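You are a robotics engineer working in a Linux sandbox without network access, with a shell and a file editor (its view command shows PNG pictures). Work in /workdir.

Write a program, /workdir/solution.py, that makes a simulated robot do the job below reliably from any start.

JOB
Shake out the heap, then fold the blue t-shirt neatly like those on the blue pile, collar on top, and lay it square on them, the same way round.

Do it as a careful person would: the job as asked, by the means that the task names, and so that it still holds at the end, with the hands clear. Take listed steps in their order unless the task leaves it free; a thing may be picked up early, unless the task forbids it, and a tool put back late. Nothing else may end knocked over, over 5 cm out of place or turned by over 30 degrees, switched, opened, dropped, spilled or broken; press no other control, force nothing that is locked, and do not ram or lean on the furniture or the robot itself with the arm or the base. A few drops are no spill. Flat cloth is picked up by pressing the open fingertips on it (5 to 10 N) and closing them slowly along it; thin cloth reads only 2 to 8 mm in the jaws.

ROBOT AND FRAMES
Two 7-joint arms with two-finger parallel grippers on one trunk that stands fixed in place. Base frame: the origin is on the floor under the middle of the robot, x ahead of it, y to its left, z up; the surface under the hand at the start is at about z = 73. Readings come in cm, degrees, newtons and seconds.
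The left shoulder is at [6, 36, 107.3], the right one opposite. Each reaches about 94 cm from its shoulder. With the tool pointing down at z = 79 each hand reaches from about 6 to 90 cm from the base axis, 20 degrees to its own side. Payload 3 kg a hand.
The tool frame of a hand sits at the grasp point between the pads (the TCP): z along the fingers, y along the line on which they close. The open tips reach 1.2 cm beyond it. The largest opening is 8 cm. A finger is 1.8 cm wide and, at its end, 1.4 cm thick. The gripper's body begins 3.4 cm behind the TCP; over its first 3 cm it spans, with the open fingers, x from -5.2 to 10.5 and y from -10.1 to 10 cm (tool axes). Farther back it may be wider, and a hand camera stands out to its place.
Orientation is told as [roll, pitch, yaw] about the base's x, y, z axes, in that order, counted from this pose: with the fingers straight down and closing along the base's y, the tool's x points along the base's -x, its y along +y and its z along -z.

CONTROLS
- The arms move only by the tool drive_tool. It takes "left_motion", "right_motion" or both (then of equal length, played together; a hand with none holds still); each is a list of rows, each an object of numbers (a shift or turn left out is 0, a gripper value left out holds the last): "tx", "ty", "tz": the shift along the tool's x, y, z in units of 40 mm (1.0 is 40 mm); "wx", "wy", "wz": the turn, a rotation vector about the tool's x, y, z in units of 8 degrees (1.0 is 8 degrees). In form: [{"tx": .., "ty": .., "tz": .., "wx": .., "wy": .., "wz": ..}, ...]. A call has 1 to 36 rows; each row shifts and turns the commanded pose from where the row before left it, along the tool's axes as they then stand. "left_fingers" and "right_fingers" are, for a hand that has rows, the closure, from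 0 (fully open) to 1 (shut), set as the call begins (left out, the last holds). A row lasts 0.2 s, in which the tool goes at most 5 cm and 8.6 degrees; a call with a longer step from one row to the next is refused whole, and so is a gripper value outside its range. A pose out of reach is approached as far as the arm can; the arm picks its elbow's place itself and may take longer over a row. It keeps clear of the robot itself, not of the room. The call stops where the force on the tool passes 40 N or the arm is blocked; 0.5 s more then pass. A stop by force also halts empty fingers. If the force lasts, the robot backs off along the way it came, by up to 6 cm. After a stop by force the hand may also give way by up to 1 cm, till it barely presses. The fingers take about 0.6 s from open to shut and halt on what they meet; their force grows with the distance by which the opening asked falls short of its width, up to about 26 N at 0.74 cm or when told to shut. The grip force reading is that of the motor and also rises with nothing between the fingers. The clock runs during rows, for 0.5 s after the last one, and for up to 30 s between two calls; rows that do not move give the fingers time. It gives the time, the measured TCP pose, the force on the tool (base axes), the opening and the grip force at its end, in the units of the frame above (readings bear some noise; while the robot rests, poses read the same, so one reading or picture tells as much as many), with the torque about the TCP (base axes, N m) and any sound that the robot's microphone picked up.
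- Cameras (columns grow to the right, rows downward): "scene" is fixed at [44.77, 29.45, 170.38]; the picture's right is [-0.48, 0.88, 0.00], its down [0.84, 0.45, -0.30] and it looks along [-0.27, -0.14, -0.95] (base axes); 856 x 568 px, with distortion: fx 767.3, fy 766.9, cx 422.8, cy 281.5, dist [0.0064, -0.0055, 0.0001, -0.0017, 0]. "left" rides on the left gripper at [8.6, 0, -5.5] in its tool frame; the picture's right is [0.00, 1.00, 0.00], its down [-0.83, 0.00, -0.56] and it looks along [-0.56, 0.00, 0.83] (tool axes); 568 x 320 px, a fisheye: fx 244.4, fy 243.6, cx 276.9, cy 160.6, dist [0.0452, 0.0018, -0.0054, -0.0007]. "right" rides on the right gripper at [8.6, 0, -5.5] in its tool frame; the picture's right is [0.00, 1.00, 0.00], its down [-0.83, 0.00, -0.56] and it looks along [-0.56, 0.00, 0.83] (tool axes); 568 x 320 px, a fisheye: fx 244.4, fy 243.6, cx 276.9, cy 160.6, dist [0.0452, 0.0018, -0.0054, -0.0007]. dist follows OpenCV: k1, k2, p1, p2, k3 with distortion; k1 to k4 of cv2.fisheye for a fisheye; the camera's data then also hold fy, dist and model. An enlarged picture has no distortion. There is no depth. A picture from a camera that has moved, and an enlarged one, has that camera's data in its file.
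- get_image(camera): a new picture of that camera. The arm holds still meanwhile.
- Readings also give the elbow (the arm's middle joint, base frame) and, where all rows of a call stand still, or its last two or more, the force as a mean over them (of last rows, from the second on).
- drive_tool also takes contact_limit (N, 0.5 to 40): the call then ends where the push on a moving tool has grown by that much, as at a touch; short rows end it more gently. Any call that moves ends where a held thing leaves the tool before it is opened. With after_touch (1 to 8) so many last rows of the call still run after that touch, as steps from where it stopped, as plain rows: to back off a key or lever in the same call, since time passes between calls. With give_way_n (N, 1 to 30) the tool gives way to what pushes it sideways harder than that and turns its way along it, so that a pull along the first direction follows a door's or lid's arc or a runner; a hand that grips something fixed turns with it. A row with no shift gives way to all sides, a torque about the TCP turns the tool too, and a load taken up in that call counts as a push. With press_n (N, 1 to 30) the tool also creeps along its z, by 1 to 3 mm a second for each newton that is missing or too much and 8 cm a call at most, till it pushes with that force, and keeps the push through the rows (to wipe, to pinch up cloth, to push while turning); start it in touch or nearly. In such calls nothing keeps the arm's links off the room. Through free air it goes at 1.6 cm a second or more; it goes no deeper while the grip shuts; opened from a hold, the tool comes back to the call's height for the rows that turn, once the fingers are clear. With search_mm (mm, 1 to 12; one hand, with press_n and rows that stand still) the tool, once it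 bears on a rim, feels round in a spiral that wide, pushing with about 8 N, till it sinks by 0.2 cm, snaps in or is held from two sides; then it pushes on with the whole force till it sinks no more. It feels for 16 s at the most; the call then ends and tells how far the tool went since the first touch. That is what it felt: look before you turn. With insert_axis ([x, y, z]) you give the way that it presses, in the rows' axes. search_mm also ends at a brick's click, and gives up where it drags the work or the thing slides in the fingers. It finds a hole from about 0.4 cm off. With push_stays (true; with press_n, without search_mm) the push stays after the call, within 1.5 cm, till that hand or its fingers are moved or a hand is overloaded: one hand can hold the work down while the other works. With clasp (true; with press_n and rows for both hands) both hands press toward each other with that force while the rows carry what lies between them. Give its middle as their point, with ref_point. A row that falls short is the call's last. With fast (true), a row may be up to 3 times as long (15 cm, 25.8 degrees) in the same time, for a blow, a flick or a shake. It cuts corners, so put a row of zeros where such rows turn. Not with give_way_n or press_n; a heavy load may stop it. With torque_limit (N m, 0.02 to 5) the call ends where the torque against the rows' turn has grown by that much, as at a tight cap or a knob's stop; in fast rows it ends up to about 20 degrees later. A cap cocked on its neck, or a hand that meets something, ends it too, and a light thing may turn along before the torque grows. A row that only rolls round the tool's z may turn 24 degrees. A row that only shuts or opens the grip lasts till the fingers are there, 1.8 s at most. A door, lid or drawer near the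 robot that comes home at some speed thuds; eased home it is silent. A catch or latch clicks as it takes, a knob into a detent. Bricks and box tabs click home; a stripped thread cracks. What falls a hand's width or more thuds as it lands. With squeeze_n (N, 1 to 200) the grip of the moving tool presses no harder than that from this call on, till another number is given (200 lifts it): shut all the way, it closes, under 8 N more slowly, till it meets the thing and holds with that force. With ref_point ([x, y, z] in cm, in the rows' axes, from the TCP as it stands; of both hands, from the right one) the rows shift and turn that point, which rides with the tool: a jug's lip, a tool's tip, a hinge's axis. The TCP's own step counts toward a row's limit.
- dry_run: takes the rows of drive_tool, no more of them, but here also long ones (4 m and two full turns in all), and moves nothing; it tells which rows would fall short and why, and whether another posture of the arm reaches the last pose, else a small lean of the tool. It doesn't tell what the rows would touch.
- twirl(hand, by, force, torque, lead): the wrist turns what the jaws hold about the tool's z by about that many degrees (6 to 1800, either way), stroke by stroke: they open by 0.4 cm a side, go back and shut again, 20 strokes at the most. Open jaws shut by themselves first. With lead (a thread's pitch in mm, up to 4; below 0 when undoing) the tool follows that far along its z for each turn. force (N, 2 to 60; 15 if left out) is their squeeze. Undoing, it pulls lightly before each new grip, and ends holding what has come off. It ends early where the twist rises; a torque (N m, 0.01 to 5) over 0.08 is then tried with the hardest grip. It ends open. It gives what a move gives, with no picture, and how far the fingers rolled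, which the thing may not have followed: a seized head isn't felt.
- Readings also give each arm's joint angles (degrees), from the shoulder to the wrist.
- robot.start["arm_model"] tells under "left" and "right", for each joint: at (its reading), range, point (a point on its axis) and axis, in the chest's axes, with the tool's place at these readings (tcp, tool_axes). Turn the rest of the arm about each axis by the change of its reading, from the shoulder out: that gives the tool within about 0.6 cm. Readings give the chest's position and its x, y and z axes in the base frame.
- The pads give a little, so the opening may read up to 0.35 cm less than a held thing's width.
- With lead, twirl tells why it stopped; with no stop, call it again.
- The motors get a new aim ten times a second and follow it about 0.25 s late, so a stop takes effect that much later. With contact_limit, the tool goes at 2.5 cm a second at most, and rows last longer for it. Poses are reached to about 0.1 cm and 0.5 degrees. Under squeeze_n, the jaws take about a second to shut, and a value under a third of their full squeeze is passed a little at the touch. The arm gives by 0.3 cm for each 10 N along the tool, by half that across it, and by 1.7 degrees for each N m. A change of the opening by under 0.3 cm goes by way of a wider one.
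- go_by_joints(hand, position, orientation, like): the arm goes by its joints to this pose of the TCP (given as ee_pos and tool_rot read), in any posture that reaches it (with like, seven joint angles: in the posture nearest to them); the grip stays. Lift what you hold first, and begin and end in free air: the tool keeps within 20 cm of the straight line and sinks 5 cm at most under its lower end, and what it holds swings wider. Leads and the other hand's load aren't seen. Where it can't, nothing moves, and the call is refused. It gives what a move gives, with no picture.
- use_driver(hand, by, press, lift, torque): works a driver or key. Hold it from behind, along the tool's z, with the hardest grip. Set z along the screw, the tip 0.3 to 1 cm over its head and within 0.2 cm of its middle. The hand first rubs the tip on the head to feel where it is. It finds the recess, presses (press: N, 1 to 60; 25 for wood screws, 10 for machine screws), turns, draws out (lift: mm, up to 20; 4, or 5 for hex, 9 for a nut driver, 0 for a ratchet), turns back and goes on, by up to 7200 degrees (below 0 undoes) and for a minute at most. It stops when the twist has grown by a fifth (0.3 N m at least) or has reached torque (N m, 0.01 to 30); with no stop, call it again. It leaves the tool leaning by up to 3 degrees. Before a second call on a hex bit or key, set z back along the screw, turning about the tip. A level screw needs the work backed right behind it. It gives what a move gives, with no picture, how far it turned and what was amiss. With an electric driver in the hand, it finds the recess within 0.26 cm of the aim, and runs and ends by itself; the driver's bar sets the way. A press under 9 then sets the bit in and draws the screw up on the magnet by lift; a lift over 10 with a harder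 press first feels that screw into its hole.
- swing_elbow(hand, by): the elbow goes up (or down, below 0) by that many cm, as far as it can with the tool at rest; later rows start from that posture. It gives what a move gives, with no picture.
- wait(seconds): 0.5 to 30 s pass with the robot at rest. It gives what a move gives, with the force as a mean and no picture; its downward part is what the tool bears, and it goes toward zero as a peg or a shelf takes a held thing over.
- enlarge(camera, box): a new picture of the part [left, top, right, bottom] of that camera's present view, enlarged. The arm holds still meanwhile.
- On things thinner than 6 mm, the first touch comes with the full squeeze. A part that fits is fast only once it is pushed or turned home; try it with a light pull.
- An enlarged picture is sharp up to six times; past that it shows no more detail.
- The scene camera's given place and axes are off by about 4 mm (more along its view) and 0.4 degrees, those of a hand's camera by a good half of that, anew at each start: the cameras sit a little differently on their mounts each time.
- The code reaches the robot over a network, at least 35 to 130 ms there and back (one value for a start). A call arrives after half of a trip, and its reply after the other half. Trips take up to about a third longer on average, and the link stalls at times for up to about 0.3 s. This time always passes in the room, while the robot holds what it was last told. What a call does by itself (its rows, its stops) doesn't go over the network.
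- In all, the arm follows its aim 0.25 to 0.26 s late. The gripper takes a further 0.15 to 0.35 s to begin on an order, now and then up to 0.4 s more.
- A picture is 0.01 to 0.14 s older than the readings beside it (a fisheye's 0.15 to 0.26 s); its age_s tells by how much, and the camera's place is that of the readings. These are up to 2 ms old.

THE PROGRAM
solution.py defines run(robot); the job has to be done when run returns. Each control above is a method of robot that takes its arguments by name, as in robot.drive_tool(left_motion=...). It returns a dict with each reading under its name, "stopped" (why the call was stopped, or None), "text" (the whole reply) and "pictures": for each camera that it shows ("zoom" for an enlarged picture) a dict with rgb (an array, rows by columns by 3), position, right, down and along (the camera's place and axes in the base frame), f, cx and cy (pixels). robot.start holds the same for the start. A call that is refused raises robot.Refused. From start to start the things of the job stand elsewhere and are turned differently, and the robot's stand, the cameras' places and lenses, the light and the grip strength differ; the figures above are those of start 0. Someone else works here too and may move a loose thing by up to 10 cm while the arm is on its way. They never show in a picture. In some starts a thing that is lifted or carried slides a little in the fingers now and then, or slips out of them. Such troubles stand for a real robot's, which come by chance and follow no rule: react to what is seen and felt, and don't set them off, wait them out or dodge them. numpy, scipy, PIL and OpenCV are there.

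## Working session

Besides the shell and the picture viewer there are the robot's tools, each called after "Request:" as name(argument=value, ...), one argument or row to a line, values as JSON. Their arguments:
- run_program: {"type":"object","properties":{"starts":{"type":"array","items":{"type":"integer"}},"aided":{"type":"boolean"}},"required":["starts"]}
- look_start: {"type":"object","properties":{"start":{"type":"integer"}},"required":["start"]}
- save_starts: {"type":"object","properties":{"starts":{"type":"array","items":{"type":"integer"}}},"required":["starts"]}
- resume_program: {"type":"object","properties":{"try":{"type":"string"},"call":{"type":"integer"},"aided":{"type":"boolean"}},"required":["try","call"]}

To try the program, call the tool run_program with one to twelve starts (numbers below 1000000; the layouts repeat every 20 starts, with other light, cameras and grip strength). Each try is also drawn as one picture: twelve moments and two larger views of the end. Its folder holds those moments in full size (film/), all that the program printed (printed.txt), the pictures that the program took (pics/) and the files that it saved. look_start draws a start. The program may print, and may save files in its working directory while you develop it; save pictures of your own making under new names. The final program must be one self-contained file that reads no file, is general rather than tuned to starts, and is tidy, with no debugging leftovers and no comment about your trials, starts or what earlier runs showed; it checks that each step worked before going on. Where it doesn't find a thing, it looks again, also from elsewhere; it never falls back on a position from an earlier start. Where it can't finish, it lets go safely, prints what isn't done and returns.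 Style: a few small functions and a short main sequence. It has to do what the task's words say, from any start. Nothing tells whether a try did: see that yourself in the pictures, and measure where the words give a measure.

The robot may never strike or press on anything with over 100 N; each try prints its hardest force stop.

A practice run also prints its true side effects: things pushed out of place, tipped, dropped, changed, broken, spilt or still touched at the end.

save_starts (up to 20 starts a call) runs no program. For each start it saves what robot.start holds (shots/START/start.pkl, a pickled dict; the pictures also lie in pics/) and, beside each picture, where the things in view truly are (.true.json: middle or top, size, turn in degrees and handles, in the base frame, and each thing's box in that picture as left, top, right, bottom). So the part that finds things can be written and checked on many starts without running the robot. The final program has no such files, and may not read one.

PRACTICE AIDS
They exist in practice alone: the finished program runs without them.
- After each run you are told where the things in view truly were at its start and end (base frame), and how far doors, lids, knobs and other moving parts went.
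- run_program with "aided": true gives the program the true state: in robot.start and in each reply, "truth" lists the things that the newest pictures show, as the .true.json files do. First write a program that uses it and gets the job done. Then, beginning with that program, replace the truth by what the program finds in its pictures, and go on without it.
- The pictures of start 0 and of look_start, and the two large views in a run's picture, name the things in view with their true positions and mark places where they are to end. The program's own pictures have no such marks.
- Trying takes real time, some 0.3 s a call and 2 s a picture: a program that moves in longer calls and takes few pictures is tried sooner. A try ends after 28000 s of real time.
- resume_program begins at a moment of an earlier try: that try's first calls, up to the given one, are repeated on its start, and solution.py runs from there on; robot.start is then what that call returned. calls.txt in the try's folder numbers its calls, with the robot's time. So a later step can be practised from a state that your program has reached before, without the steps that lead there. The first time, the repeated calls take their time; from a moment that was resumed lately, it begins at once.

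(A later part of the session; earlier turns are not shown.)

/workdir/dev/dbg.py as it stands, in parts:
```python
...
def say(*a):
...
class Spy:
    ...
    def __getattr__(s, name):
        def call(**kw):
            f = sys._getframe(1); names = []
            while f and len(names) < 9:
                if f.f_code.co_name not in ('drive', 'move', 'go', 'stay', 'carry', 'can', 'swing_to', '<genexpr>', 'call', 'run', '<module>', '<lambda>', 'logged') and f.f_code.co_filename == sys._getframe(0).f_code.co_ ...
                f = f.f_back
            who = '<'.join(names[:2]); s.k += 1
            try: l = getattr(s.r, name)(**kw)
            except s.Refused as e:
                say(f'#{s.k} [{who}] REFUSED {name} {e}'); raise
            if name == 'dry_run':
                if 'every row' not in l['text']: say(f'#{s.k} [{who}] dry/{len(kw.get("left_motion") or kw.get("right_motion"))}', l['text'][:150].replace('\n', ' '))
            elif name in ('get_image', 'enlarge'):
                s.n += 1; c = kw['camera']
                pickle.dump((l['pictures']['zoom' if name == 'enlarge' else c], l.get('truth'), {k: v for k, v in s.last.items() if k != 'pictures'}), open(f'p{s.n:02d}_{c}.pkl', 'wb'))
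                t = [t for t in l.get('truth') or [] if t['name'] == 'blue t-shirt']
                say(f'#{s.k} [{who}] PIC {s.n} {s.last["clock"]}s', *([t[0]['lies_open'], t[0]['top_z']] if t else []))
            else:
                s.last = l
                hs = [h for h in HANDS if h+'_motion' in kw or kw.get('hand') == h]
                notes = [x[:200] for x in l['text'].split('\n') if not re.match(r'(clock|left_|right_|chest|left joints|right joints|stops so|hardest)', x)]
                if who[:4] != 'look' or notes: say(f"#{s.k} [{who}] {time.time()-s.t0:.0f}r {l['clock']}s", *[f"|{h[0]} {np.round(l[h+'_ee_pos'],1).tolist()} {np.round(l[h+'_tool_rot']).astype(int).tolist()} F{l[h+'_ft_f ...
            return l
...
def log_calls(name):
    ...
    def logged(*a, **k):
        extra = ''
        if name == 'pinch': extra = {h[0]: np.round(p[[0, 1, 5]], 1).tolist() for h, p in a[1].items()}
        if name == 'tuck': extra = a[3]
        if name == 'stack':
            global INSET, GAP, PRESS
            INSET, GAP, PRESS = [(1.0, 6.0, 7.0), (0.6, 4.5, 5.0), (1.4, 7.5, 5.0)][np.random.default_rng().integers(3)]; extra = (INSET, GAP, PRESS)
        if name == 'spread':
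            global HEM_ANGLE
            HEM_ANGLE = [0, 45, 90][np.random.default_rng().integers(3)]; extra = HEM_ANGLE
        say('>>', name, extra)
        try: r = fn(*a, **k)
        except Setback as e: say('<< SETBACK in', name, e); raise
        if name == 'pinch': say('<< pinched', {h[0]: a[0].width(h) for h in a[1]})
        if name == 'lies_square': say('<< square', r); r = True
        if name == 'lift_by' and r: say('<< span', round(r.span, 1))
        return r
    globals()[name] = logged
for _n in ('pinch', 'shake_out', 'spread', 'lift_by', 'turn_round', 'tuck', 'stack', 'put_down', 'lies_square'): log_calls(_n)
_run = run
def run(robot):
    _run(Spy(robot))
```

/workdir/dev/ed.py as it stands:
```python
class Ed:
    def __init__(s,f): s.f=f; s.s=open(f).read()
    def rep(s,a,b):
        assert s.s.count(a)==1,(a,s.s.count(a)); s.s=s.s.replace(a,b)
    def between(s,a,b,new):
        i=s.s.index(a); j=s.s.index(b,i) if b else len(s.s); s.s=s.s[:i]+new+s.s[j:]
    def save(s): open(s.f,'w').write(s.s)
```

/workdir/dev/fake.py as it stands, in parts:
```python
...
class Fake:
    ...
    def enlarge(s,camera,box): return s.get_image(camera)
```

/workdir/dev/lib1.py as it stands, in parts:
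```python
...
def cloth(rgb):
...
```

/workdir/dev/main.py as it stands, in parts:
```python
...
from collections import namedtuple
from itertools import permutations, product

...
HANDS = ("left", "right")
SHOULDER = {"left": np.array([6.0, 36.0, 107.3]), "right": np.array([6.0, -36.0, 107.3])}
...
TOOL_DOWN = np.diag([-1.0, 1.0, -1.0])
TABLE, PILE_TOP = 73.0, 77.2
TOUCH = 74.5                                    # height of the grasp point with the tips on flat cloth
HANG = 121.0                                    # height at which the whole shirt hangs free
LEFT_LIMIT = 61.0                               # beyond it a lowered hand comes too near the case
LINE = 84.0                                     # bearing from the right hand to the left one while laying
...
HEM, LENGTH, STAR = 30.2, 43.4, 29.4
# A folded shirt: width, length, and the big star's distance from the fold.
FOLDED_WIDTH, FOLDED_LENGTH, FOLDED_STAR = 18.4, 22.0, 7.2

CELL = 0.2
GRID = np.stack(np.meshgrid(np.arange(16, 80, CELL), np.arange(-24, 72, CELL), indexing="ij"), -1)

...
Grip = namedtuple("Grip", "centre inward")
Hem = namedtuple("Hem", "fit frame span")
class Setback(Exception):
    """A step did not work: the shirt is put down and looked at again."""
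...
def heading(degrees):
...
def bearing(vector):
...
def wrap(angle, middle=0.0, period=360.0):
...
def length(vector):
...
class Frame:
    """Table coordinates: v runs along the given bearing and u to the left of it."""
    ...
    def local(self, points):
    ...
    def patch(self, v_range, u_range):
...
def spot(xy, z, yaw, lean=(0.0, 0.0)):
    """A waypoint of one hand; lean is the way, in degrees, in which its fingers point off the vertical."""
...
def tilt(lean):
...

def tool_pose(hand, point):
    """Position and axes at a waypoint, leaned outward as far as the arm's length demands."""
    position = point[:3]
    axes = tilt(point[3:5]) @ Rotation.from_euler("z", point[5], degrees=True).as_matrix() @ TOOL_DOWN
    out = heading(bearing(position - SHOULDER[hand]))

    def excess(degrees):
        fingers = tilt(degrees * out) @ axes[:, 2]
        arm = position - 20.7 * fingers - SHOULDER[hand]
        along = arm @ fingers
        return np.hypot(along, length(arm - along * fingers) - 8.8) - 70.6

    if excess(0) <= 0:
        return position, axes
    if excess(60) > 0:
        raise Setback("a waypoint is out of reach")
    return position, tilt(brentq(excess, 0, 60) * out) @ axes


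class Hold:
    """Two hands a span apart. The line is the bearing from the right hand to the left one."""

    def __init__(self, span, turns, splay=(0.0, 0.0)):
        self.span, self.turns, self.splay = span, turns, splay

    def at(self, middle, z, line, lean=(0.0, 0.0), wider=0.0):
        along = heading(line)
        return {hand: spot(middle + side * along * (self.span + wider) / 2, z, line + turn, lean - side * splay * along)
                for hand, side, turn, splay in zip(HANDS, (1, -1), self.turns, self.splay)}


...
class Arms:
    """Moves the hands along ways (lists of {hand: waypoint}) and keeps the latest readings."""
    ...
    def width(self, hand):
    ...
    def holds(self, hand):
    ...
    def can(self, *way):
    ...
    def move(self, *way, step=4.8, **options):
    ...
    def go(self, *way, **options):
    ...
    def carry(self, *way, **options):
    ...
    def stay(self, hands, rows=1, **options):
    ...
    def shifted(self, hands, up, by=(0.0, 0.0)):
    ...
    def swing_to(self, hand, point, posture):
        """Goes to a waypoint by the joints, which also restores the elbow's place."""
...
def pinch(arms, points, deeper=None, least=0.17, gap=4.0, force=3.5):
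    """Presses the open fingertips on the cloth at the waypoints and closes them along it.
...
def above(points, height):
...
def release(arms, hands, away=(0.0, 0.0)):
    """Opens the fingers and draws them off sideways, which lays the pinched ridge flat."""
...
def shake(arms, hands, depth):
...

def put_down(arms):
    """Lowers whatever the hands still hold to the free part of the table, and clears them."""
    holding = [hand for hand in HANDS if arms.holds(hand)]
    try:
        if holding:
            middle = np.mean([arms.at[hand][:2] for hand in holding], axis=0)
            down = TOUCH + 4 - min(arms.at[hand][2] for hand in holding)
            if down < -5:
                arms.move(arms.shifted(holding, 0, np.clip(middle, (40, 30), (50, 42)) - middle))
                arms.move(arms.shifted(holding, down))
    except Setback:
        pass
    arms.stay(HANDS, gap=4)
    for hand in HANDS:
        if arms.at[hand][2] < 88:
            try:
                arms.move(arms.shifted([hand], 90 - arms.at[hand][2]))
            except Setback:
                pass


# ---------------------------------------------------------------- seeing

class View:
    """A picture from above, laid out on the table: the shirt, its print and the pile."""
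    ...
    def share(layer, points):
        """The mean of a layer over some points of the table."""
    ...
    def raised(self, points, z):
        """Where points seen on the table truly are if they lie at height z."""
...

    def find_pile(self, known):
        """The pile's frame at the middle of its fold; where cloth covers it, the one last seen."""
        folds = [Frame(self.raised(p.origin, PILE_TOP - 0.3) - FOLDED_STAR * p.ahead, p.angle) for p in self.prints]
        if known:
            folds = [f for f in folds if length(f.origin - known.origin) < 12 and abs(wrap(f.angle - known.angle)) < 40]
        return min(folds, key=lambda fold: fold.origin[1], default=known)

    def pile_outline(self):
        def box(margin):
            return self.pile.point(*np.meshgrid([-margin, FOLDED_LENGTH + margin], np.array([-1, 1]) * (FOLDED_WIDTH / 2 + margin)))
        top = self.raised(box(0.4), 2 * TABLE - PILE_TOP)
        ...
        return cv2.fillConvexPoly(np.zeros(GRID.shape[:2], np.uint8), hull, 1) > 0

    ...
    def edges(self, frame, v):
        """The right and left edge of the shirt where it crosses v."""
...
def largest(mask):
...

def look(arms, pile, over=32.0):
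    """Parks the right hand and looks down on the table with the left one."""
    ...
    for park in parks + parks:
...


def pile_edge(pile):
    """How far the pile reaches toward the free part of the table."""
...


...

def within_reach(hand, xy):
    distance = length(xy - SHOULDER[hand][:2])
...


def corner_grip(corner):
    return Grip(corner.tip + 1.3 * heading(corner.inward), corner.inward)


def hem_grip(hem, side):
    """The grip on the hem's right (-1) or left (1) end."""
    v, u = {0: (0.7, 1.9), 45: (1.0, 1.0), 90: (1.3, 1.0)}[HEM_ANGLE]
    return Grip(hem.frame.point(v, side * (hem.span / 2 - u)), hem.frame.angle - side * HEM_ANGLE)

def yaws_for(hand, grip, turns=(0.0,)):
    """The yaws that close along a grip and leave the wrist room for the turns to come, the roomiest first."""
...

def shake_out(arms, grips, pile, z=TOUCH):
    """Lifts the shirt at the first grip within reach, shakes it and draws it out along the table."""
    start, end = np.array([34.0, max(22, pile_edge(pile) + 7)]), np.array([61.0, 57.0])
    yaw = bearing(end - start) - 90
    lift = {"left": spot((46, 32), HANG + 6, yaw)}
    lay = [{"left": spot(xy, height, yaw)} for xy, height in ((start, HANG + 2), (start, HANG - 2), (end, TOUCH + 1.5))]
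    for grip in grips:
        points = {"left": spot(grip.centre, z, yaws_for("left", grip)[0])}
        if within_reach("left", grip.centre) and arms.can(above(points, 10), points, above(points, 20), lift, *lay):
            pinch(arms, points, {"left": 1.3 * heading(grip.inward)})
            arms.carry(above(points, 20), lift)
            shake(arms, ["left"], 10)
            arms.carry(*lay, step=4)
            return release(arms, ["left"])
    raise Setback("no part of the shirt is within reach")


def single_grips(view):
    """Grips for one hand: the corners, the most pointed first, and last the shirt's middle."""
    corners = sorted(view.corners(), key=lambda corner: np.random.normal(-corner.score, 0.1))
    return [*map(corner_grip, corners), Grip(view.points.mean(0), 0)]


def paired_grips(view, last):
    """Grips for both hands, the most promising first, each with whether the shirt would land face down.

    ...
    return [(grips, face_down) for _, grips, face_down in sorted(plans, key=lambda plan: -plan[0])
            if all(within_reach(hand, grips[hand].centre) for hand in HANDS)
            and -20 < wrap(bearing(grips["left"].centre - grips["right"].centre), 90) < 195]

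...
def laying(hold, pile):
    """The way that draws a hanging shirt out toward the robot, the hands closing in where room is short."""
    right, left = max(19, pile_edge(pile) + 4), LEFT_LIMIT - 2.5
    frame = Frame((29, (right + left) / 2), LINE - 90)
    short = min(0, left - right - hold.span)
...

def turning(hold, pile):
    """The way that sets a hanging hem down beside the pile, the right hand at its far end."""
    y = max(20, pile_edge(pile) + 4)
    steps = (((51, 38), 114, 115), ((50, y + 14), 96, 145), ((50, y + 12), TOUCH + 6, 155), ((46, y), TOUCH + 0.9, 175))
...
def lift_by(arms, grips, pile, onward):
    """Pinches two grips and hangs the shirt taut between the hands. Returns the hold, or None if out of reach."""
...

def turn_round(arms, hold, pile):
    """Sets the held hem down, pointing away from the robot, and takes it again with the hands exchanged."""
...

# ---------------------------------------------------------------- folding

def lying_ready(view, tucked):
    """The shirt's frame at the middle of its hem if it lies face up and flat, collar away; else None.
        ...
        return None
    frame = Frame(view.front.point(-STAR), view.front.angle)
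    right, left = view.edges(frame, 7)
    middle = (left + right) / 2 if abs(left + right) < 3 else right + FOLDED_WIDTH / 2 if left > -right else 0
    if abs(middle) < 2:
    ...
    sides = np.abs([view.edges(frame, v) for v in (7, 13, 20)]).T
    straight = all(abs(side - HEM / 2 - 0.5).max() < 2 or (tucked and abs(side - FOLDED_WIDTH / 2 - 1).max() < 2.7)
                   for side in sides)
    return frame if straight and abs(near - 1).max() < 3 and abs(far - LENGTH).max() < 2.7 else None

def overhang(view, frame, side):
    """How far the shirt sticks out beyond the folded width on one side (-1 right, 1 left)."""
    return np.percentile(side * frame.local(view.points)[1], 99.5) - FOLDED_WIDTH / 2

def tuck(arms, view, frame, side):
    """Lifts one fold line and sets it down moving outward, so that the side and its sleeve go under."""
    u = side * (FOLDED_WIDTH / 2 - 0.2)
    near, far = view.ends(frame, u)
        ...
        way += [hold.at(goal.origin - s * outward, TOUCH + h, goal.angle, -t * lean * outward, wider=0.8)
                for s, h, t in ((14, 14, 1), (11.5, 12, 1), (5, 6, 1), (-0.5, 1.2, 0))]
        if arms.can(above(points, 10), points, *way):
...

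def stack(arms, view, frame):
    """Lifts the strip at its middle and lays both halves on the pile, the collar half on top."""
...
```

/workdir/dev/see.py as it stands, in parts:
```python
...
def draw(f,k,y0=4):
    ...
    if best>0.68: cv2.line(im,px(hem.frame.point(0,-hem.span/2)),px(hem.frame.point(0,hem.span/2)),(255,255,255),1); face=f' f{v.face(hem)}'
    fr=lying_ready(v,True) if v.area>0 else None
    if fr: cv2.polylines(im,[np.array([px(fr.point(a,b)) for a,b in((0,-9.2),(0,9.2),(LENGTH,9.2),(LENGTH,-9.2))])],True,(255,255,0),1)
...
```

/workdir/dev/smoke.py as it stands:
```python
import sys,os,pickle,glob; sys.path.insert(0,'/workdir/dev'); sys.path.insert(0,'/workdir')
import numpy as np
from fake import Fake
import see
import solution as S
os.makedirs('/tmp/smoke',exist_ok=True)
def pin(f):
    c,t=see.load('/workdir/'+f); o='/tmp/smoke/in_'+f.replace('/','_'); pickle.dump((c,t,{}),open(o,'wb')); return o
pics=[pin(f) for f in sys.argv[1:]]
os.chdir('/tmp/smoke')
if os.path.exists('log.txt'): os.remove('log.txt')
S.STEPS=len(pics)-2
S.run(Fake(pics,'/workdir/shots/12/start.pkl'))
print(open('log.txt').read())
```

View /workdir/dev/t.png

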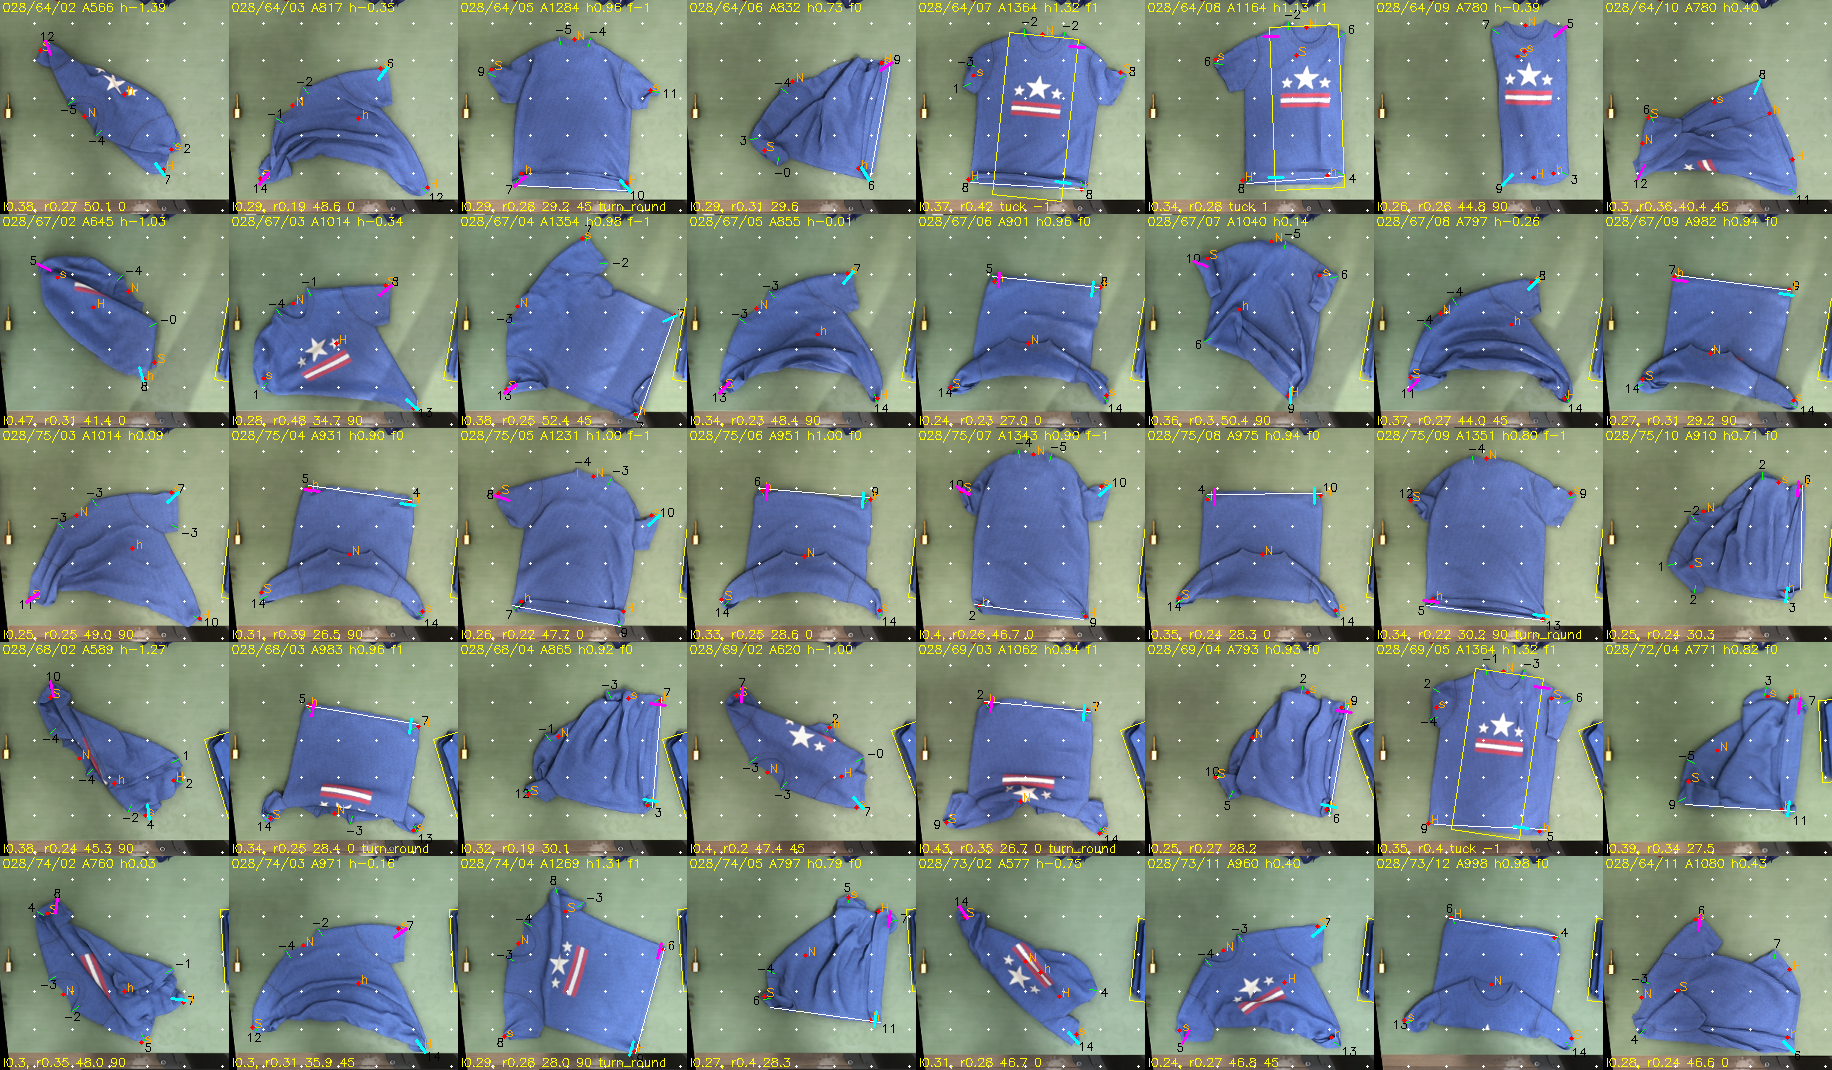

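```bash
cd /workdir; cp dev/main.py dev/main_v3.py; cat > /tmp/e.py <<'E'
import sys; sys.path.insert(0,'dev')
from ed import Ed
e=Ed('dev/main.py')
e.rep('''FOLDED_WIDTH, FOLDED_LENGTH, FOLDED_STAR = 18.4, 22.0, 7.2
''','''FOLDED_WIDTH, FOLDED_LENGTH, FOLDED_STAR = 18.4, 22.0, 7.2
# The strip is tucked narrower than that, since its sides open a little while it hangs.
STRIP = 16.0
''')
e.between('def tool_pose','class Hold','''def tool_pose(hand, point):
    """Position and axes at a waypoint, leaned as far as needed to keep the elbow within its range."""
    position = point[:3]
    axes = tilt(point[3:5]) @ Rotation.from_euler("z", point[5], degrees=True).as_matrix() @ TOOL_DOWN
    out = heading(bearing(position - SHOULDER[hand]))

    def stretch(degrees):
        fingers = tilt(degrees * out) @ axes[:, 2]
        arm = position - 20.7 * fingers - SHOULDER[hand]
        along = arm @ fingers
        return np.hypot(along, length(arm - along * fingers) - 8.8)

    for side, limit, most in ((1, 70.6, 60), (-1, 21.5, -35)):
        if side * (stretch(0) - limit) > 0:
            if side * (stretch(most) - limit) > 0:
                raise Setback("a waypoint is out of reach")
            return position, tilt(brentq(lambda degrees: stretch(degrees) - limit, 0, most) * out) @ axes
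    return position, axes


''')
e.between('def put_down','# ---------------------------------------------------------------- seeing','''def put_down(arms):
    """Takes whatever still hangs in the hands to the free part of the table, lets go and clears them."""
    shut = [hand for hand in HANDS if arms.width(hand) < 1.7]
    with suppress(Setback, arms.robot.Refused):
        if any(arms.holds(hand) for hand in shut):
            *middle, z = np.mean([arms.at[hand][:3] for hand in shut], axis=0)
            over = np.array([48, 38]) - middle
            if z > PILE_TOP + 6:
                arms.move(arms.shifted(shut, 112 - z), arms.shifted(shut, 112 - z, over), arms.shifted(shut, TOUCH + 4 - z, over))
    arms.stay(HANDS, gap=4)
    for hand in HANDS:
        with suppress(Setback, arms.robot.Refused):
            if arms.at[hand][2] < 88:
                arms.move(arms.shifted([hand], 90 - arms.at[hand][2]))


''')
e.rep('from itertools import','from contextlib import suppress\nfrom itertools import')
e.between('    def find_pile','    def pile_outline','''    def find_pile(self, known):
        """The pile's frame at the middle of its fold; where cloth covers it, the one last seen."""
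        folds = [Frame(self.raised(p.origin, PILE_TOP - 0.8) - FOLDED_STAR * p.ahead, p.angle) for p in self.prints]
        if known:
            folds = [f for f in folds if length(f.origin - known.origin) < 12 and abs(wrap(f.angle - known.angle)) < 40]
        else:
            folds = [f for f in folds if self.share(self.cloth, f.patch((3, 19), (-6, 6))) > 0.97]
        return min(folds, key=lambda fold: fold.origin[1], default=known)

''')
e.between('def look(arms','def pile_edge','''class Eyes:
    """Looks down on the table with the left hand's camera and keeps track of the pile."""

    def __init__(self, arms):
        self.arms, self.pile = arms, None

    def glance(self, y):
        parks = [("right", spot((52, -18), 100, 75), [30, -4, -9, 134, 0, 50, -53]),
                 ("left", spot((53.4, y), 124.5, 0, (-24.3, 0)), [0, 3, 0, 87, 0, 115, 0])]
        for hand, point, posture in parks + parks:
            with suppress(self.arms.robot.Refused):
                if length(self.arms.at[hand] - point) > 3:
                    self.arms.swing_to(hand, point, posture)
        self.arms.stay(HANDS, gap=8)
        return View(self.arms.robot.enlarge(camera="left", box=[110, 40, 410, 235])["pictures"]["zoom"], self.pile)

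    def look(self):
        """A view that shows the pile and the shirt, if need be from other places."""
        for y in (32, 14, 46):
            view = self.glance(y)
            self.pile = view.pile
            if view.pile and view.area > 60:
                return view
        raise Setback("the shirt is not in sight" if self.pile else "the pile is not in sight")


''')
e.between('def within_reach','def corner_grip','''def within_reach(hand, xy, pile):
    """Whether a hand can pinch at a point of the table with its open fingers clear of the pile."""
    v, u = pile.local(xy)
    clearance = max(abs(v - FOLDED_LENGTH / 2) - FOLDED_LENGTH / 2, abs(u) - FOLDED_WIDTH / 2)
    return clearance > 4.5 and xy[0] > 24 and xy[1] < LEFT_LIMIT and 24 < length(xy - SHOULDER[hand][:2]) < 83


''')
e.between('    v, u = {0: (0.7','def yaws_for','''    return Grip(hem.frame.point(0.7, side * (hem.span / 2 - 1.9)), hem.frame.angle)


''')
e.between('def shake_out','def paired_grips','''def shake_out(arms, grips, pile, z=TOUCH):
    """Lifts the shirt at the first grip that the left hand reaches, shakes it and draws it out along the table."""
    start, end = np.array([34.0, max(22, pile_edge(pile) + 7)]), np.array([61.0, 57.0])
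    yaw = bearing(end - start) - 90
    lift = {"left": spot((46, 32), HANG + 6, yaw)}
    lay = [{"left": spot(xy, height, yaw)} for xy, height in ((start, HANG + 2), (start, HANG - 2), (end, TOUCH + 1.5))]
    for grip in grips:
        points = {"left": spot(grip.centre, z, yaws_for("left", grip)[0])}
        if arms.can(above(points, 10), points, above(points, 30), lift, *lay):
            pinch(arms, points, {"left": 1.3 * heading(grip.inward)})
            arms.carry(above(points, 30), lift)
            shake(arms, ["left"], 10)
            arms.carry(*lay, step=4)
            return release(arms, ["left"])
    raise Setback("no part of the shirt is within reach")


def single_grips(view):
    """Grips for one hand: the corners, the most pointed first, and last the point deepest in the cloth."""
    corners = sorted(view.corners(), key=lambda corner: np.random.normal(-corner.score, 0.1))
    deepest = GRID.reshape(-1, 2)[np.argmax(ndimage.distance_transform_edt(view.shirt))]
    return [grip for grip in (*map(corner_grip, corners), Grip(deepest, 0)) if within_reach("left", grip.centre, view.pile)]


''')
e.rep('within_reach(hand, grips[hand].centre) for hand in HANDS)\n','within_reach(hand, grips[hand].centre, view.pile) for hand in HANDS)\n')
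e.between('    frame = Frame((29, (right','def turning','''    frame = Frame((28.5, (right + left) / 2), LINE - 90)
    short = min(0, left - right - hold.span)
    travel = 48 if hold.span < HEM + 3 else 45.5
    steps = ((1, HANG - 2, 0), (1, HANG - 6, 0), (0.83, HANG - 12, 0), (0.4, TOUCH + 16, 0), (0.15, TOUCH + 5, 1), (0, TOUCH + 0.9, 1))
    return [hold.at(frame.point(share * travel), z, LINE, wider=low * short) for share, z, low in steps]


''')
e.between('def turn_round','# ---------------------------------------------------------------- folding','''def turn_round(arms, eyes, hold):
    """Sets the held hem down, pointing away from the robot, and takes it again with the hands exchanged."""
    arms.carry(*turning(hold, eyes.pile))
    ends = [arms.at[hand][:2] for hand in HANDS]
    release(arms, HANDS, (0, -2))
    outline = eyes.look().outline()
    near, far = (outline[np.argmax(outline @ heading(175 + way) - 99 * (length(outline - end) > 7))]
                 for end, way in zip(ends, (45, 135)))
    hem = Hem(1, Frame((near + far) / 2, bearing(near - far) - 90), length(near - far))
    grips = {"left": hem_grip(hem, -1), "right": hem_grip(hem, 1)}
    hold = abs(hem.span - HEM) < 6 and lift_by(arms, grips, eyes.pile, laying)
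    if not hold:
        raise Setback("the hem could not be taken again")
    return hold


def spread(arms, eyes, view, last):
    """Holds the shirt by two corners, shakes it and lays it out. Returns where the hands let go."""
    for grips, face_down in paired_grips(view, last)[:8] if view.area > 420 else []:
        hold = lift_by(arms, grips, eyes.pile, turning if face_down else laying)
        if hold:
            if face_down:
                hold = turn_round(arms, eyes, hold)
            shake(arms, HANDS, 7)
            way = laying(hold, eyes.pile)
            arms.carry(way[0])
            arms.carry(*way[1:], step=3.8)
            last = [arms.at[hand][:2] for hand in HANDS]
            release(arms, HANDS, 2 * heading(LINE + 90))
            return last
    shake_out(arms, single_grips(view), eyes.pile)
    return []


def lay_flat(arms, eyes):
    """Shakes and spreads the shirt until it lies flat, face up and collar away. Returns that view."""
    view, last = eyes.look(), []
    for _ in range(10):
        if view.area > 1270 and shirt_frame(view, 2.8, tucked=False):
            return view
        last = spread(arms, eyes, view, last)
        view = eyes.look()
    raise Setback("the shirt does not come to lie flat")


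''')
e.between('def lying_ready','    frame = Frame(view.front.point(-STAR)','''def shirt_frame(view, slack, tucked):
    """The shirt's frame at the middle of its hem if it lies face up and straight, collar away; else None.

    Its ends may be off by the slack; its sides have to lie spread, or, if that is allowed, tucked."""
    if view.front is None or abs(view.front.angle) > 25:
        return None
''')
e.rep('right + FOLDED_WIDTH / 2 if left','right + STRIP / 2 if left')
e.rep('abs(side - FOLDED_WIDTH / 2 - 1).max() < 2.7)','abs(side - STRIP / 2 - 1).max() < 3)')
e.rep('abs(near - 1).max() < 3 and abs(far - LENGTH).max() < 2.7 else','abs(near - 1).max() < slack and abs(far - LENGTH).max() < slack else')
e.rep('''sticks out beyond the folded width on one side (-1 right, 1 left)."""
    return np.percentile(side * frame.local(view.points)[1], 99.5) - FOLDED_WIDTH / 2''','''sticks out beyond the strip on one side (-1 right, 1 left)."""
    return np.percentile(side * frame.local(view.points)[1], 99.5) - STRIP / 2''')
e.rep('u = side * (FOLDED_WIDTH / 2 - 0.2)','u = side * (STRIP / 2 - 0.2)')
e.rep('((14, 14, 1), (11.5, 12, 1)','((14.5, 14, 1), (12, 12, 1)')
e.between('def stack(',None,'''def fold_sides(arms, eyes, view):
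    """Tucks the sides under until a straight strip is left. Returns its view and frame."""
    for tucks in range(5):
        frame = shirt_frame(view, 4, tucked=True)
        if not frame:
            break
        sides = [side for side in (-1, 1) if overhang(view, frame, side) > 1.6 + 0.15 * tucks]
        if not sides:
            return view, frame
        tuck(arms, view, frame, sides[0])
        view = eyes.look()
    raise Setback("the sides do not lie straight")


def stack(arms, view, frame):
    """Lifts the strip at its middle and lays both halves on the pile, the collar half on top."""
    pile, v = view.pile, STAR - FOLDED_STAR - 0.3
    right, left = view.edges(frame, v)
    middle, line = frame.point(v, (left + right) / 2), frame.angle + 90
    for splay in ((0, 0), (8, 0), (12, 5)):
        hold = Hold(left - right - 2 * INSET, (-180, 0), splay)
        points = hold.at(middle, TOUCH + 0.3, line)
        way = [hold.at(middle, 100, line, wider=SLACK)]
        way += [hold.at(pile.point(v), PILE_TOP + h, pile.angle + 90, lean * pile.ahead, wider=SLACK * (h > 10))
                for v, h, lean in ((23, 22, 0), (18, 16, 0), (9, 8.5, 15), (2.8, 2.7, 28))]
        if arms.can(above(points, 10), points, *way):
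            pinch(arms, points, least=0.5, gap=7, force=5.5)
            arms.carry(*way[:2])
            arms.carry(*way[2:], step=3)
            return release(arms, HANDS, -4 * pile.ahead)
    raise Setback("the strip or the pile is out of reach")


def lies_square(view, pile):
    """Whether the shirt covers the pile with its print where the pile's was and no cloth sticking out."""
    v, u = pile.local(view.raised(GRID[largest(view.cloth)], PILE_TOP + 1.3))
    excess = max(np.percentile(abs(v - FOLDED_LENGTH / 2), 99.5) - FOLDED_LENGTH / 2,
                 np.percentile(abs(u), 99.5) - FOLDED_WIDTH / 2)
    top = view.pile
    return (top is not pile and view.area < 100 and excess < 2.8
            and length(top.origin - pile.origin) < 2.5 and abs(top.angle - pile.angle) < 8)


def take_off(arms, eyes):
    """Lifts the shirt off the pile if it lies there."""
    view = eyes.glance(eyes.pile.point(FOLDED_LENGTH / 2)[1])
    if view.area < 250:
        grips = [Grip(view.pile.point(v, u), view.pile.angle + 180) for v, u in ((FOLDED_LENGTH - 5, 6), (10, 4))]
        shake_out(arms, grips, eyes.pile, PILE_TOP + 3)


INSET, SLACK = 1.5, 0.0


def run(robot):
    arms = Arms(robot)
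    eyes = Eyes(arms)
    undone, laid = "shaking out, folding and stacking", False
    for _ in range(8):
        try:
            if laid:
                take_off(arms, eyes)
            undone, laid = "shaking out, folding and stacking", False
            view = lay_flat(arms, eyes)
            undone = "folding and stacking"
            view, frame = fold_sides(arms, eyes, view)
            undone, laid = "laying the shirt square on the pile", True
            stack(arms, view, frame)
            if lies_square(eyes.glance(eyes.pile.point(FOLDED_LENGTH / 2)[1]), eyes.pile):
                return
        except (Setback, robot.Refused) as setback:
            print("setback:", setback)
            put_down(arms)
    print("not done:", undone)
''')
e.save()
d=Ed('dev/dbg.py')
d.between("        if name == 'stack':","        say('>>'","""        if name == 'stack':
            global INSET, SLACK
            g = np.random.default_rng(); INSET, SLACK = [1.4, 2.0][g.integers(2)], [0, -1.5][g.integers(2)]; extra = (STRIP, INSET, SLACK)
        if name == 'lay_flat': globals()['STRIP'] = [15.2, 16.4][np.random.default_rng().integers(2)]
        if name == 'spread' and a[0].state['clock'] > CAP or name == 'take_off' and a[0].state['clock'] > CAP - 40: raise Stop
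""")
d.rep("say('<< square', r); r = True","say('<< square', r); r = r and a[0].clock > 300")
d.rep("if name == 'lies_square':","if name == 'overhang': say('<< over', a[2], round(r, 1))\n        if name == 'lies_square':")
d.rep("        say('>>', name, extra)","        if name != 'overhang': say('>>', name, extra)")
d.rep("'put_down', 'lies_square')","'put_down', 'lies_square', 'lay_flat', 'take_off', 'overhang')")
d.rep("a[0].clock > 300","SPY.last['clock'] > 300")
d.rep("if who[:4] != 'look' or notes","if who[:6] != 'glance' or notes")
d.between("_run = run",None,'''_run = run
CAP = 430
class Stop(BaseException): pass
def run(robot):
    global SPY
    SPY = Spy(robot)
    try: _run(SPY)
    except Stop: say('CAP')
''')
d.save()
s=Ed('dev/see.py'); s.rep("lying_ready(v,True)","shirt_frame(v,4,True)"); s.save()
E
python /tmp/e.py && cat dev/main.py dev/dbg.py > solution.py && cat dev/fake.py && sed -i 's/^S.STEPS.*//; s/^S.run(\(.*\))$/try: S.run(\1)\nexcept IndexError as e: print("END",e)/' dev/smoke.py && python dev/smoke.py runs/028_start68/p0{1,2,3,4,5,6,7,8,8,2,3}_left.pkl 2>&1 | cut -c1-170 | grep -v '^#.*\[\(pinch\|release\)' | head -90
```

```text
# a kinematic stand-in for checking code paths offline
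import numpy as np, pickle, copy
from scipy.spatial.transform import Rotation as Rot
R0=np.diag([-1.,1,-1])
class Refused(Exception): pass
class Fake:
    Refused=Refused
    def __init__(s, pics, start='shots/12/start.pkl'):
        s.start=pickle.load(open(start,'rb')); s.pics=list(pics); s.t=0
        s.p={h:np.array(s.start[h+'_ee_pos']) for h in('left','right')}; s.R={h:Rot.from_euler('xyz',s.start[h+'_tool_rot'],degrees=True).as_matrix()@R0 for h in s.p}; s.w={h:8. for h in s.p}
    def reply(s,stopped=None):
        d={k:v for k,v in s.start.items() if k!='pictures'}; d.update(text='',stopped=stopped,clock=round(s.t,1))
        for h in s.p: d[h+'_ee_pos']=s.p[h].tolist(); d[h+'_tool_rot']=Rot.from_matrix(s.R[h]@R0.T).as_euler('xyz',degrees=True).tolist(); d[h+'_width']=s.w[h]
        return d
    def drive_tool(s,**k):
        n=set(); stop=None
        for h in s.p:
            rows=k.get(h+'_motion')
            if rows is None: assert h+'_fingers' not in k; continue
            assert 1<=len(rows)<=36; n.add(len(rows)); f=3 if k.get('fast') else 1
            if k.get('contact_limit'): rows=rows[:max(1,len(rows)//2)]; stop='touch'
            for r in rows:
                t=np.array([r.get(x,0) for x in('tx','ty','tz')])*4; w=np.array([r.get(x,0) for x in('wx','wy','wz')])*8
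                assert np.linalg.norm(t)<=5*f and np.linalg.norm(w)<=8.6*f,(t,w)
                s.p[h]=s.p[h]+s.R[h]@t; s.R[h]=s.R[h]@Rot.from_rotvec(w,degrees=True).as_matrix()
                assert s.p[h][2]>74 and s.p[h][2]<142,s.p[h]
            if h+'_fingers' in k: assert 0<=k[h+'_fingers']<=1; s.w[h]=max(0.4,8*(1-k[h+'_fingers']))
        assert len(n)==1; s.t+=0.6+0.2*n.pop(); return s.reply(stop)
    def dry_run(s,**k):
        assert all(1<=len(v)<=36 for v in k.values()); return {'text':'every row is in reach'}
    def wait(s,seconds): s.t+=seconds; return s.reply()
    def go_by_joints(s,hand,position,orientation,like=None):
        s.p[hand]=np.array(position,float); s.R[hand]=Rot.from_euler('xyz',orientation,degrees=True).as_matrix()@R0; s.t+=3; return s.reply()
    def get_image(s,camera):
        c,t,_=pickle.load(open(s.pics.pop(0) if len(s.pics)>1 else s.pics[0],'rb')); d=s.reply(); d.update(pictures={camera:c,'zoom':c},truth=t); return d
    def enlarge(s,camera,box): return s.get_image(camera)
>> lay_flat 
#1 [glance<look] 0r 3s |r [52.0,-18.0,100.0] [0,0,75] F[0.1,-0.1,-0.6] w8.0 
#2 [glance<look] 0r 6s |l [53.4,32.0,124.5] [0,24,0] F[0.1,0.3,-0.3] w8.0 
#3 [glance<look] 0r 6.8s |l [53.4,32.0,124.5] [0,24,0] F[0.1,0.3,-0.3] w8.0 |r [52.0,-18.0,100.0] [0,0,75] F[0.1,-0.1,-0.6] w8.0 
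#4 [glance<look] PIC 1 6.8s 0.18 84.1
>> spread 
>> shake_out 
>> pinch {'l': [34.9, 17.6, -31.1]}
<< pinched {'l': 0.4}
#9 [shake_out<spread] 0r 15.4s |l [46.0,32.0,127.0] [0,0,-38] F[0.1,0.3,-0.3] w0.4 
#10 [shake<shake_out] 0r 17.6s |l [46.0,32.0,127.0] [0,0,-38] F[0.1,0.3,-0.3] w0.4 
#11 [shake_out<spread] 0r 22.6s |l [61.0,57.0,76.0] [0,0,-38] F[0.1,0.3,-0.3] w0.4 
#14 [glance<look] 0r 27.8s |l [53.4,32.0,124.5] [0,24,0] F[0.1,0.3,-0.3] w2.2 
#15 [glance<look] 0r 28.6s |l [53.4,32.0,124.5] [0,24,0] F[0.1,0.3,-0.3] w8.0 |r [52.0,-18.0,100.0] [0,0,75] F[0.1,-0.1,-0.6] w8.0 
#16 [glance<look] PIC 2 28.6s 0.4 77.6
>> spread 
>> lift_by 
>> pinch {'l': [63.7, 55.3, -77.5], 'r': [30.8, 29.6, 98.9]}
<< pinched {'l': 0.4, 'r': 0.4}
#21 [lift_by<spread] 0r 37.2s |l [54.2,58.8,121.0] [0,0,-32] F[0.1,0.3,-0.3] w0.4 |r [49.8,17.2,121.0] [0,0,145] F[0.1,-0.1,-0.6] w0.4 
#22 [lift_by<spread] 0r 39.4s |l [54.6,62.3,121.0] [0,0,-32] F[0.1,0.3,-0.3] w0.4 |r [49.4,13.7,121.0] [0,0,145] F[0.1,-0.1,-0.6] w0.4 
#23 [lift_by<spread] 0r 40.2s |l [54.5,61.9,121.0] [0,0,-32] F[0.1,0.3,-0.3] w0.4 |r [49.5,14.1,121.0] [0,0,145] F[0.1,-0.1,-0.6] w0.4 
<< span 48.0
#24 [shake<spread] 0r 42.4s |l [54.5,61.9,121.0] [0,0,-32] F[0.1,0.3,-0.3] w0.4 |r [49.5,14.1,121.0] [0,0,145] F[0.1,-0.1,-0.6] w0.4 
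#25 [spread<lay_flat] 0r 44.0s |l [76.3,58.0,119.0] [4,-3,-32] F[0.1,0.3,-0.3] w0.4 |r [71.2,10.3,119.0] [-19,6,144] F[0.1,-0.1,-0.6] w0.4 
#26 [spread<lay_flat] 0r 48.8s |l [30.5,58.4,75.4] [0,0,-32] F[0.1,0.3,-0.3] w0.4 |r [26.5,19.4,75.4] [0,0,145] F[0.1,-0.1,-0.6] w0.4 
#30 [glance<look] 0r 54.8s |r [52.0,-18.0,100.0] [0,0,75] F[0.1,-0.1,-0.6] w2.2 
#31 [glance<look] 0r 57.8s |l [53.4,32.0,124.5] [0,24,0] F[0.1,0.3,-0.3] w2.2 
#32 [glance<look] 0r 58.6s |l [53.4,32.0,124.5] [0,24,0] F[0.1,0.3,-0.3] w8.0 |r [52.0,-18.0,100.0] [0,0,75] F[0.1,-0.1,-0.6] w8.0 
#33 [glance<look] PIC 3 58.6s 0.65 76.4
>> spread 
>> lift_by 
>> pinch {'l': [58.3, 46.8, -100.0], 'r': [53.8, 20.8, 80.0]}
<< pinched {'l': 0.4, 'r': 0.4}
#38 [lift_by<spread] 0r 67.2s |l [53.4,51.1,121.0] [0,0,-96] F[0.1,0.3,-0.3] w0.4 |r [50.6,24.9,121.0] [-6,-10,84] F[0.1,-0.1,-0.6] w0.4 
#39 [lift_by<spread] 0r 70.8s |l [54.1,58.0,121.0] [0,0,-96] F[0.1,0.3,-0.3] w0.4 |r [49.9,18.0,121.0] [0,0,84] F[0.1,-0.1,-0.6] w0.4 
#40 [lift_by<spread] 0r 71.6s |l [54.1,57.6,121.0] [0,0,-96] F[0.1,0.3,-0.3] w0.4 |r [49.9,18.4,121.0] [0,0,84] F[0.1,-0.1,-0.6] w0.4 
<< span 39.3
>> turn_round 
#41 [turn_round<spread] 0r 75.8s |l [26.4,21.7,75.4] [4,7,-5] F[0.1,0.3,-0.3] w0.4 |r [65.6,18.3,75.4] [-5,4,175] F[0.1,-0.1,-0.6] w0.4 
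#45 [glance<look] 0r 81.8s |r [52.0,-18.0,100.0] [0,0,75] F[0.1,-0.1,-0.6] w2.2 
#46 [glance<look] 0r 84.8s |l [53.4,32.0,124.5] [0,24,0] F[0.1,0.3,-0.3] w2.2 
#47 [glance<look] 0r 85.6s |l [53.4,32.0,124.5] [0,24,0] F[0.1,0.3,-0.3] w8.0 |r [52.0,-18.0,100.0] [0,0,75] F[0.1,-0.1,-0.6] w8.0 
#48 [glance<look] PIC 4 85.6s 0.57 78.6
>> lift_by 
>> pinch {'l': [59.5, 15.9, -184.8], 'r': [33.8, 18.0, -4.8]}
<< pinched {'l': 0.4, 'r': 0.4}
#53 [lift_by<turn_round] 0r 97.6s |l [53.3,50.8,121.0] [0,0,-96] F[0.1,0.3,-0.3] w0.4 |r [50.7,25.2,121.0] [-6,-10,85] F[0.1,-0.1,-0.6] w0.4 
#54 [lift_by<turn_round] 0r 101.4s |l [54.1,58.3,121.0] [0,0,-96] F[0.1,0.3,-0.3] w0.4 |r [49.9,17.7,121.0] [0,0,84] F[0.1,-0.1,-0.6] w0.4 
#55 [lift_by<turn_round] 0r 102.2s |l [54.1,57.9,121.0] [0,0,-96] F[0.1,0.3,-0.3] w0.4 |r [49.9,18.1,121.0] [0,0,84] F[0.1,-0.1,-0.6] w0.4 
<< span 40.0
#56 [shake<spread] 0r 104.4s |l [54.1,57.9,121.0] [0,0,-96] F[0.1,0.3,-0.3] w0.4 |r [49.9,18.1,121.0] [0,0,84] F[0.1,-0.1,-0.6] w0.4 
#57 [spread<lay_flat] 0r 106.0s |l [75.8,54.0,119.0] [1,0,-96] F[0.1,0.3,-0.3] w0.4 |r [71.7,14.3,119.0] [-20,-18,87] F[0.1,-0.1,-0.6] w0.4 
#58 [spread<lay_flat] 0r 110.8s |l [30.5,58.4,75.4] [0,0,-96] F[0.1,0.3,-0.3] w0.4 |r [26.5,19.4,75.4] [0,0,84] F[0.1,-0.1,-0.6] w0.4 
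#62 [glance<look] 0r 116.8s |r [52.0,-18.0,100.0] [0,0,75] F[0.1,-0.1,-0.6] w2.2 
#63 [glance<look] 0r 119.8s |l [53.4,32.0,124.5] [0,24,0] F[0.1,0.3,-0.3] w2.2 
#64 [glance<look] 0r 120.6s |l [53.4,32.0,124.5] [0,24,0] F[0.1,0.3,-0.3] w8.0 |r [52.0,-18.0,100.0] [0,0,75] F[0.1,-0.1,-0.6] w8.0 
#65 [glance<look] PIC 5 120.6s 0.94 75.5
<< over -1 15.0
<< over 1 9.6
>> tuck -1
>> pinch {'l': [67.8, 30.1, -0.5], 'r': [28.6, 30.4, 179.5]}
<< pinched {'l': 0.4, 'r': 0.4}
#70 [tuck<fold_sides] 0r 128.0s |l [68.5,34.2,88.5] [20,0,-2] F[0.1,0.3,-0.3] w0.4 |r [28.5,35.6,88.5] [-20,0,178] F[0.1,-0.1,-0.6] w0.4 
#71 [tuck<fold_sides] 0r 130.4s |l [68.0,19.2,75.7] [0,0,-2] F[0.1,0.3,-0.3] w0.4 |r [28.0,20.6,75.7] [0,0,178] F[0.1,-0.1,-0.6] w0.4 
#75 [glance<look] 0r 136.6s |r [52.0,-18.0,100.0] [0,0,75] F[0.1,-0.1,-0.6] w2.2 
#76 [glance<look] 0r 139.6s |l [53.4,32.0,124.5] [0,24,0] F[0.1,0.3,-0.3] w2.2 
#77 [glance<look] 0r 140.4s |l [53.4,32.0,124.5] [0,24,0] F[0.1,0.3,-0.3] w8.0 |r [52.0,-18.0,100.0] [0,0,75] F[0.1,-0.1,-0.6] w8.0 
#78 [glance<look] PIC 6 140.4s 0.75 75.5
<< over -1 0.6
<< over 1 14.2
>> tuck 1
>> pinch {'l': [68.0, 34.6, -0.1], 'r': [29.6, 34.6, 179.9]}
<< pinched {'l': 0.4, 'r': 0.4}
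#83 [tuck<fold_sides] 0r 148.0s |l [68.4,20.1,88.5] [-20,0,0] F[0.1,0.3,-0.3] w0.4 |r [29.2,20.1,88.5] [20,0,180] F[0.1,-0.1,-0.6] w0.4 
#84 [tuck<fold_sides] 0r 150.4s |l [68.4,35.1,75.7] [0,0,0] F[0.1,0.3,-0.3] w0.4 |r [29.2,35.1,75.7] [0,0,180] F[0.1,-0.1,-0.6] w0.4 
#88 [glance<look] 0r 156.6s |r [52.0,-18.0,100.0] [0,0,75] F[0.1,-0.1,-0.6] w2.2 
#89 [glance<look] 0r 159.6s |l [53.4,32.0,124.5] [0,24,0] F[0.1,0.3,-0.3] w2.2 
#90 [glance<look] 0r 160.4s |l [53.4,32.0,124.5] [0,24,0] F[0.1,0.3,-0.3] w8.0 |r [52.0,-18.0,100.0] [0,0,75] F[0.1,-0.1,-0.6] w8.0 
#91 [glance<look] PIC 7 160.4s 0.53 75.6
<< over -1 1.4
<< over 1 1.1
>> stack (16.4, 1.4, 0)
>> pinch {'l': [49.4, 36.2, -92.8], 'r': [48.6, 20.0, 87.2]}
<< pinched {'l': 0.4, 'r': 0.4}
#104 [stack] 0r 176.8s |l [51.3,13.6,99.2] [0,0,-73] F[0.1,0.3,-0.3] w0.4 |r [56.0,-2.0,99.2] [0,0,107] F[0.1,-0.1,-0.6] w0.4 
#105 [stack] 0r 179.4s |l [32.0,7.8,79.9] [28,0,-73] F[0.1,0.3,-0.3] w0.4 |r [36.7,-7.8,79.9] [-28,0,107] F[0.1,-0.1,-0.6] w0.4 
#109 [glance] 0r 185.6s |r [52.0,-18.0,100.0] [0,0,75] F[0.1,-0.1,-0.6] w2.2 
#110 [glance] 0r 188.6s |l [53.4,2.3,124.5] [0,24,0] F[0.1,0.3,-0.3] w2.2 
#111 [glance] 0r 189.4s |l [53.4,2.3,124.5] [0,24,0] F[0.1,0.3,-0.3] w8.0 |r [52.0,-18.0,100.0] [0,0,75] F[0.1,-0.1,-0.6] w8.0 
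```

```bash
cd /workdir; sed -i 's/y = max(20, pile_edge(pile) + 4)$/y = max(20, pile_edge(pile) + 6.5)/' dev/main.py; grep -n 'y = max(20' dev/main.py; cat dev/main.py dev/dbg.py > solution.py; python dev/smoke.py runs/028_start68/p0{1,2,3,4,5,6,7,8,8,2,3}_left.pkl 2>&1 | cut -c1-170 | grep -v '^#.*\[\(pinch\|release\|glance<look. 0r\)' | sed -n 62,85p
```

```text
544:    y = max(20, pile_edge(pile) + 6.5)
<< over -1 2.0
<< over 1 1.7
>> tuck -1
>> pinch {'l': [68.6, 20.1, -2.8], 'r': [28.4, 22.1, 177.2]}
<< pinched {'l': 0.4, 'r': 0.4}
#96 [tuck<fold_sides] 0r 168.0s |l [69.0,34.1,88.5] [20,0,-2] F[0.1,0.3,-0.3] w0.4 |r [28.0,35.6,88.5] [-20,0,178] F[0.1,-0.1,-0.6] w0.4 
#97 [tuck<fold_sides] 0r 170.4s |l [68.5,19.1,75.7] [0,0,-2] F[0.1,0.3,-0.3] w0.4 |r [27.5,20.6,75.7] [0,0,178] F[0.1,-0.1,-0.6] w0.4 
#104 [glance<look] PIC 8 180.4s 0.3 80.7
#105 [glance<look] 1r 183.4s |l [53.4,14.0,124.5] [0,24,0] F[0.1,0.3,-0.3] w8.0 
#106 [glance<look] 1r 184.2s |l [53.4,14.0,124.5] [0,24,0] F[0.1,0.3,-0.3] w8.0 |r [52.0,-18.0,100.0] [0,0,75] F[0.1,-0.1,-0.6] w8.0 
#107 [glance<look] PIC 9 184.2s 0.3 80.7
#108 [glance<look] 1r 187.2s |l [53.4,46.0,124.5] [0,24,0] F[0.1,0.3,-0.3] w8.0 
#109 [glance<look] 1r 188.0s |l [53.4,46.0,124.5] [0,24,0] F[0.1,0.3,-0.3] w8.0 |r [52.0,-18.0,100.0] [0,0,75] F[0.1,-0.1,-0.6] w8.0 
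#110 [glance<look] PIC 10 188.0s 0.4 77.6
>> put_down 
#111 [put_down] 1r 188.8s |l [53.4,46.0,124.5] [0,24,0] F[0.1,0.3,-0.3] w4.0 |r [52.0,-18.0,100.0] [0,0,75] F[0.1,-0.1,-0.6] w4.0 
>> lay_flat 
#112 [glance<look] 1r 191.8s |l [53.4,32.0,124.5] [0,24,0] F[0.1,0.3,-0.3] w4.0 
#113 [glance<look] 1r 192.6s |l [53.4,32.0,124.5] [0,24,0] F[0.1,0.3,-0.3] w8.0 |r [52.0,-18.0,100.0] [0,0,75] F[0.1,-0.1,-0.6] w8.0 
#114 [glance<look] PIC 11 192.6s 0.65 76.4
>> spread 
>> lift_by 
>> pinch {'l': [58.3, 46.8, -100.0], 'r': [53.8, 20.8, 80.0]}
<< pinched {'l': 0.4, 'r': 0.4}
```

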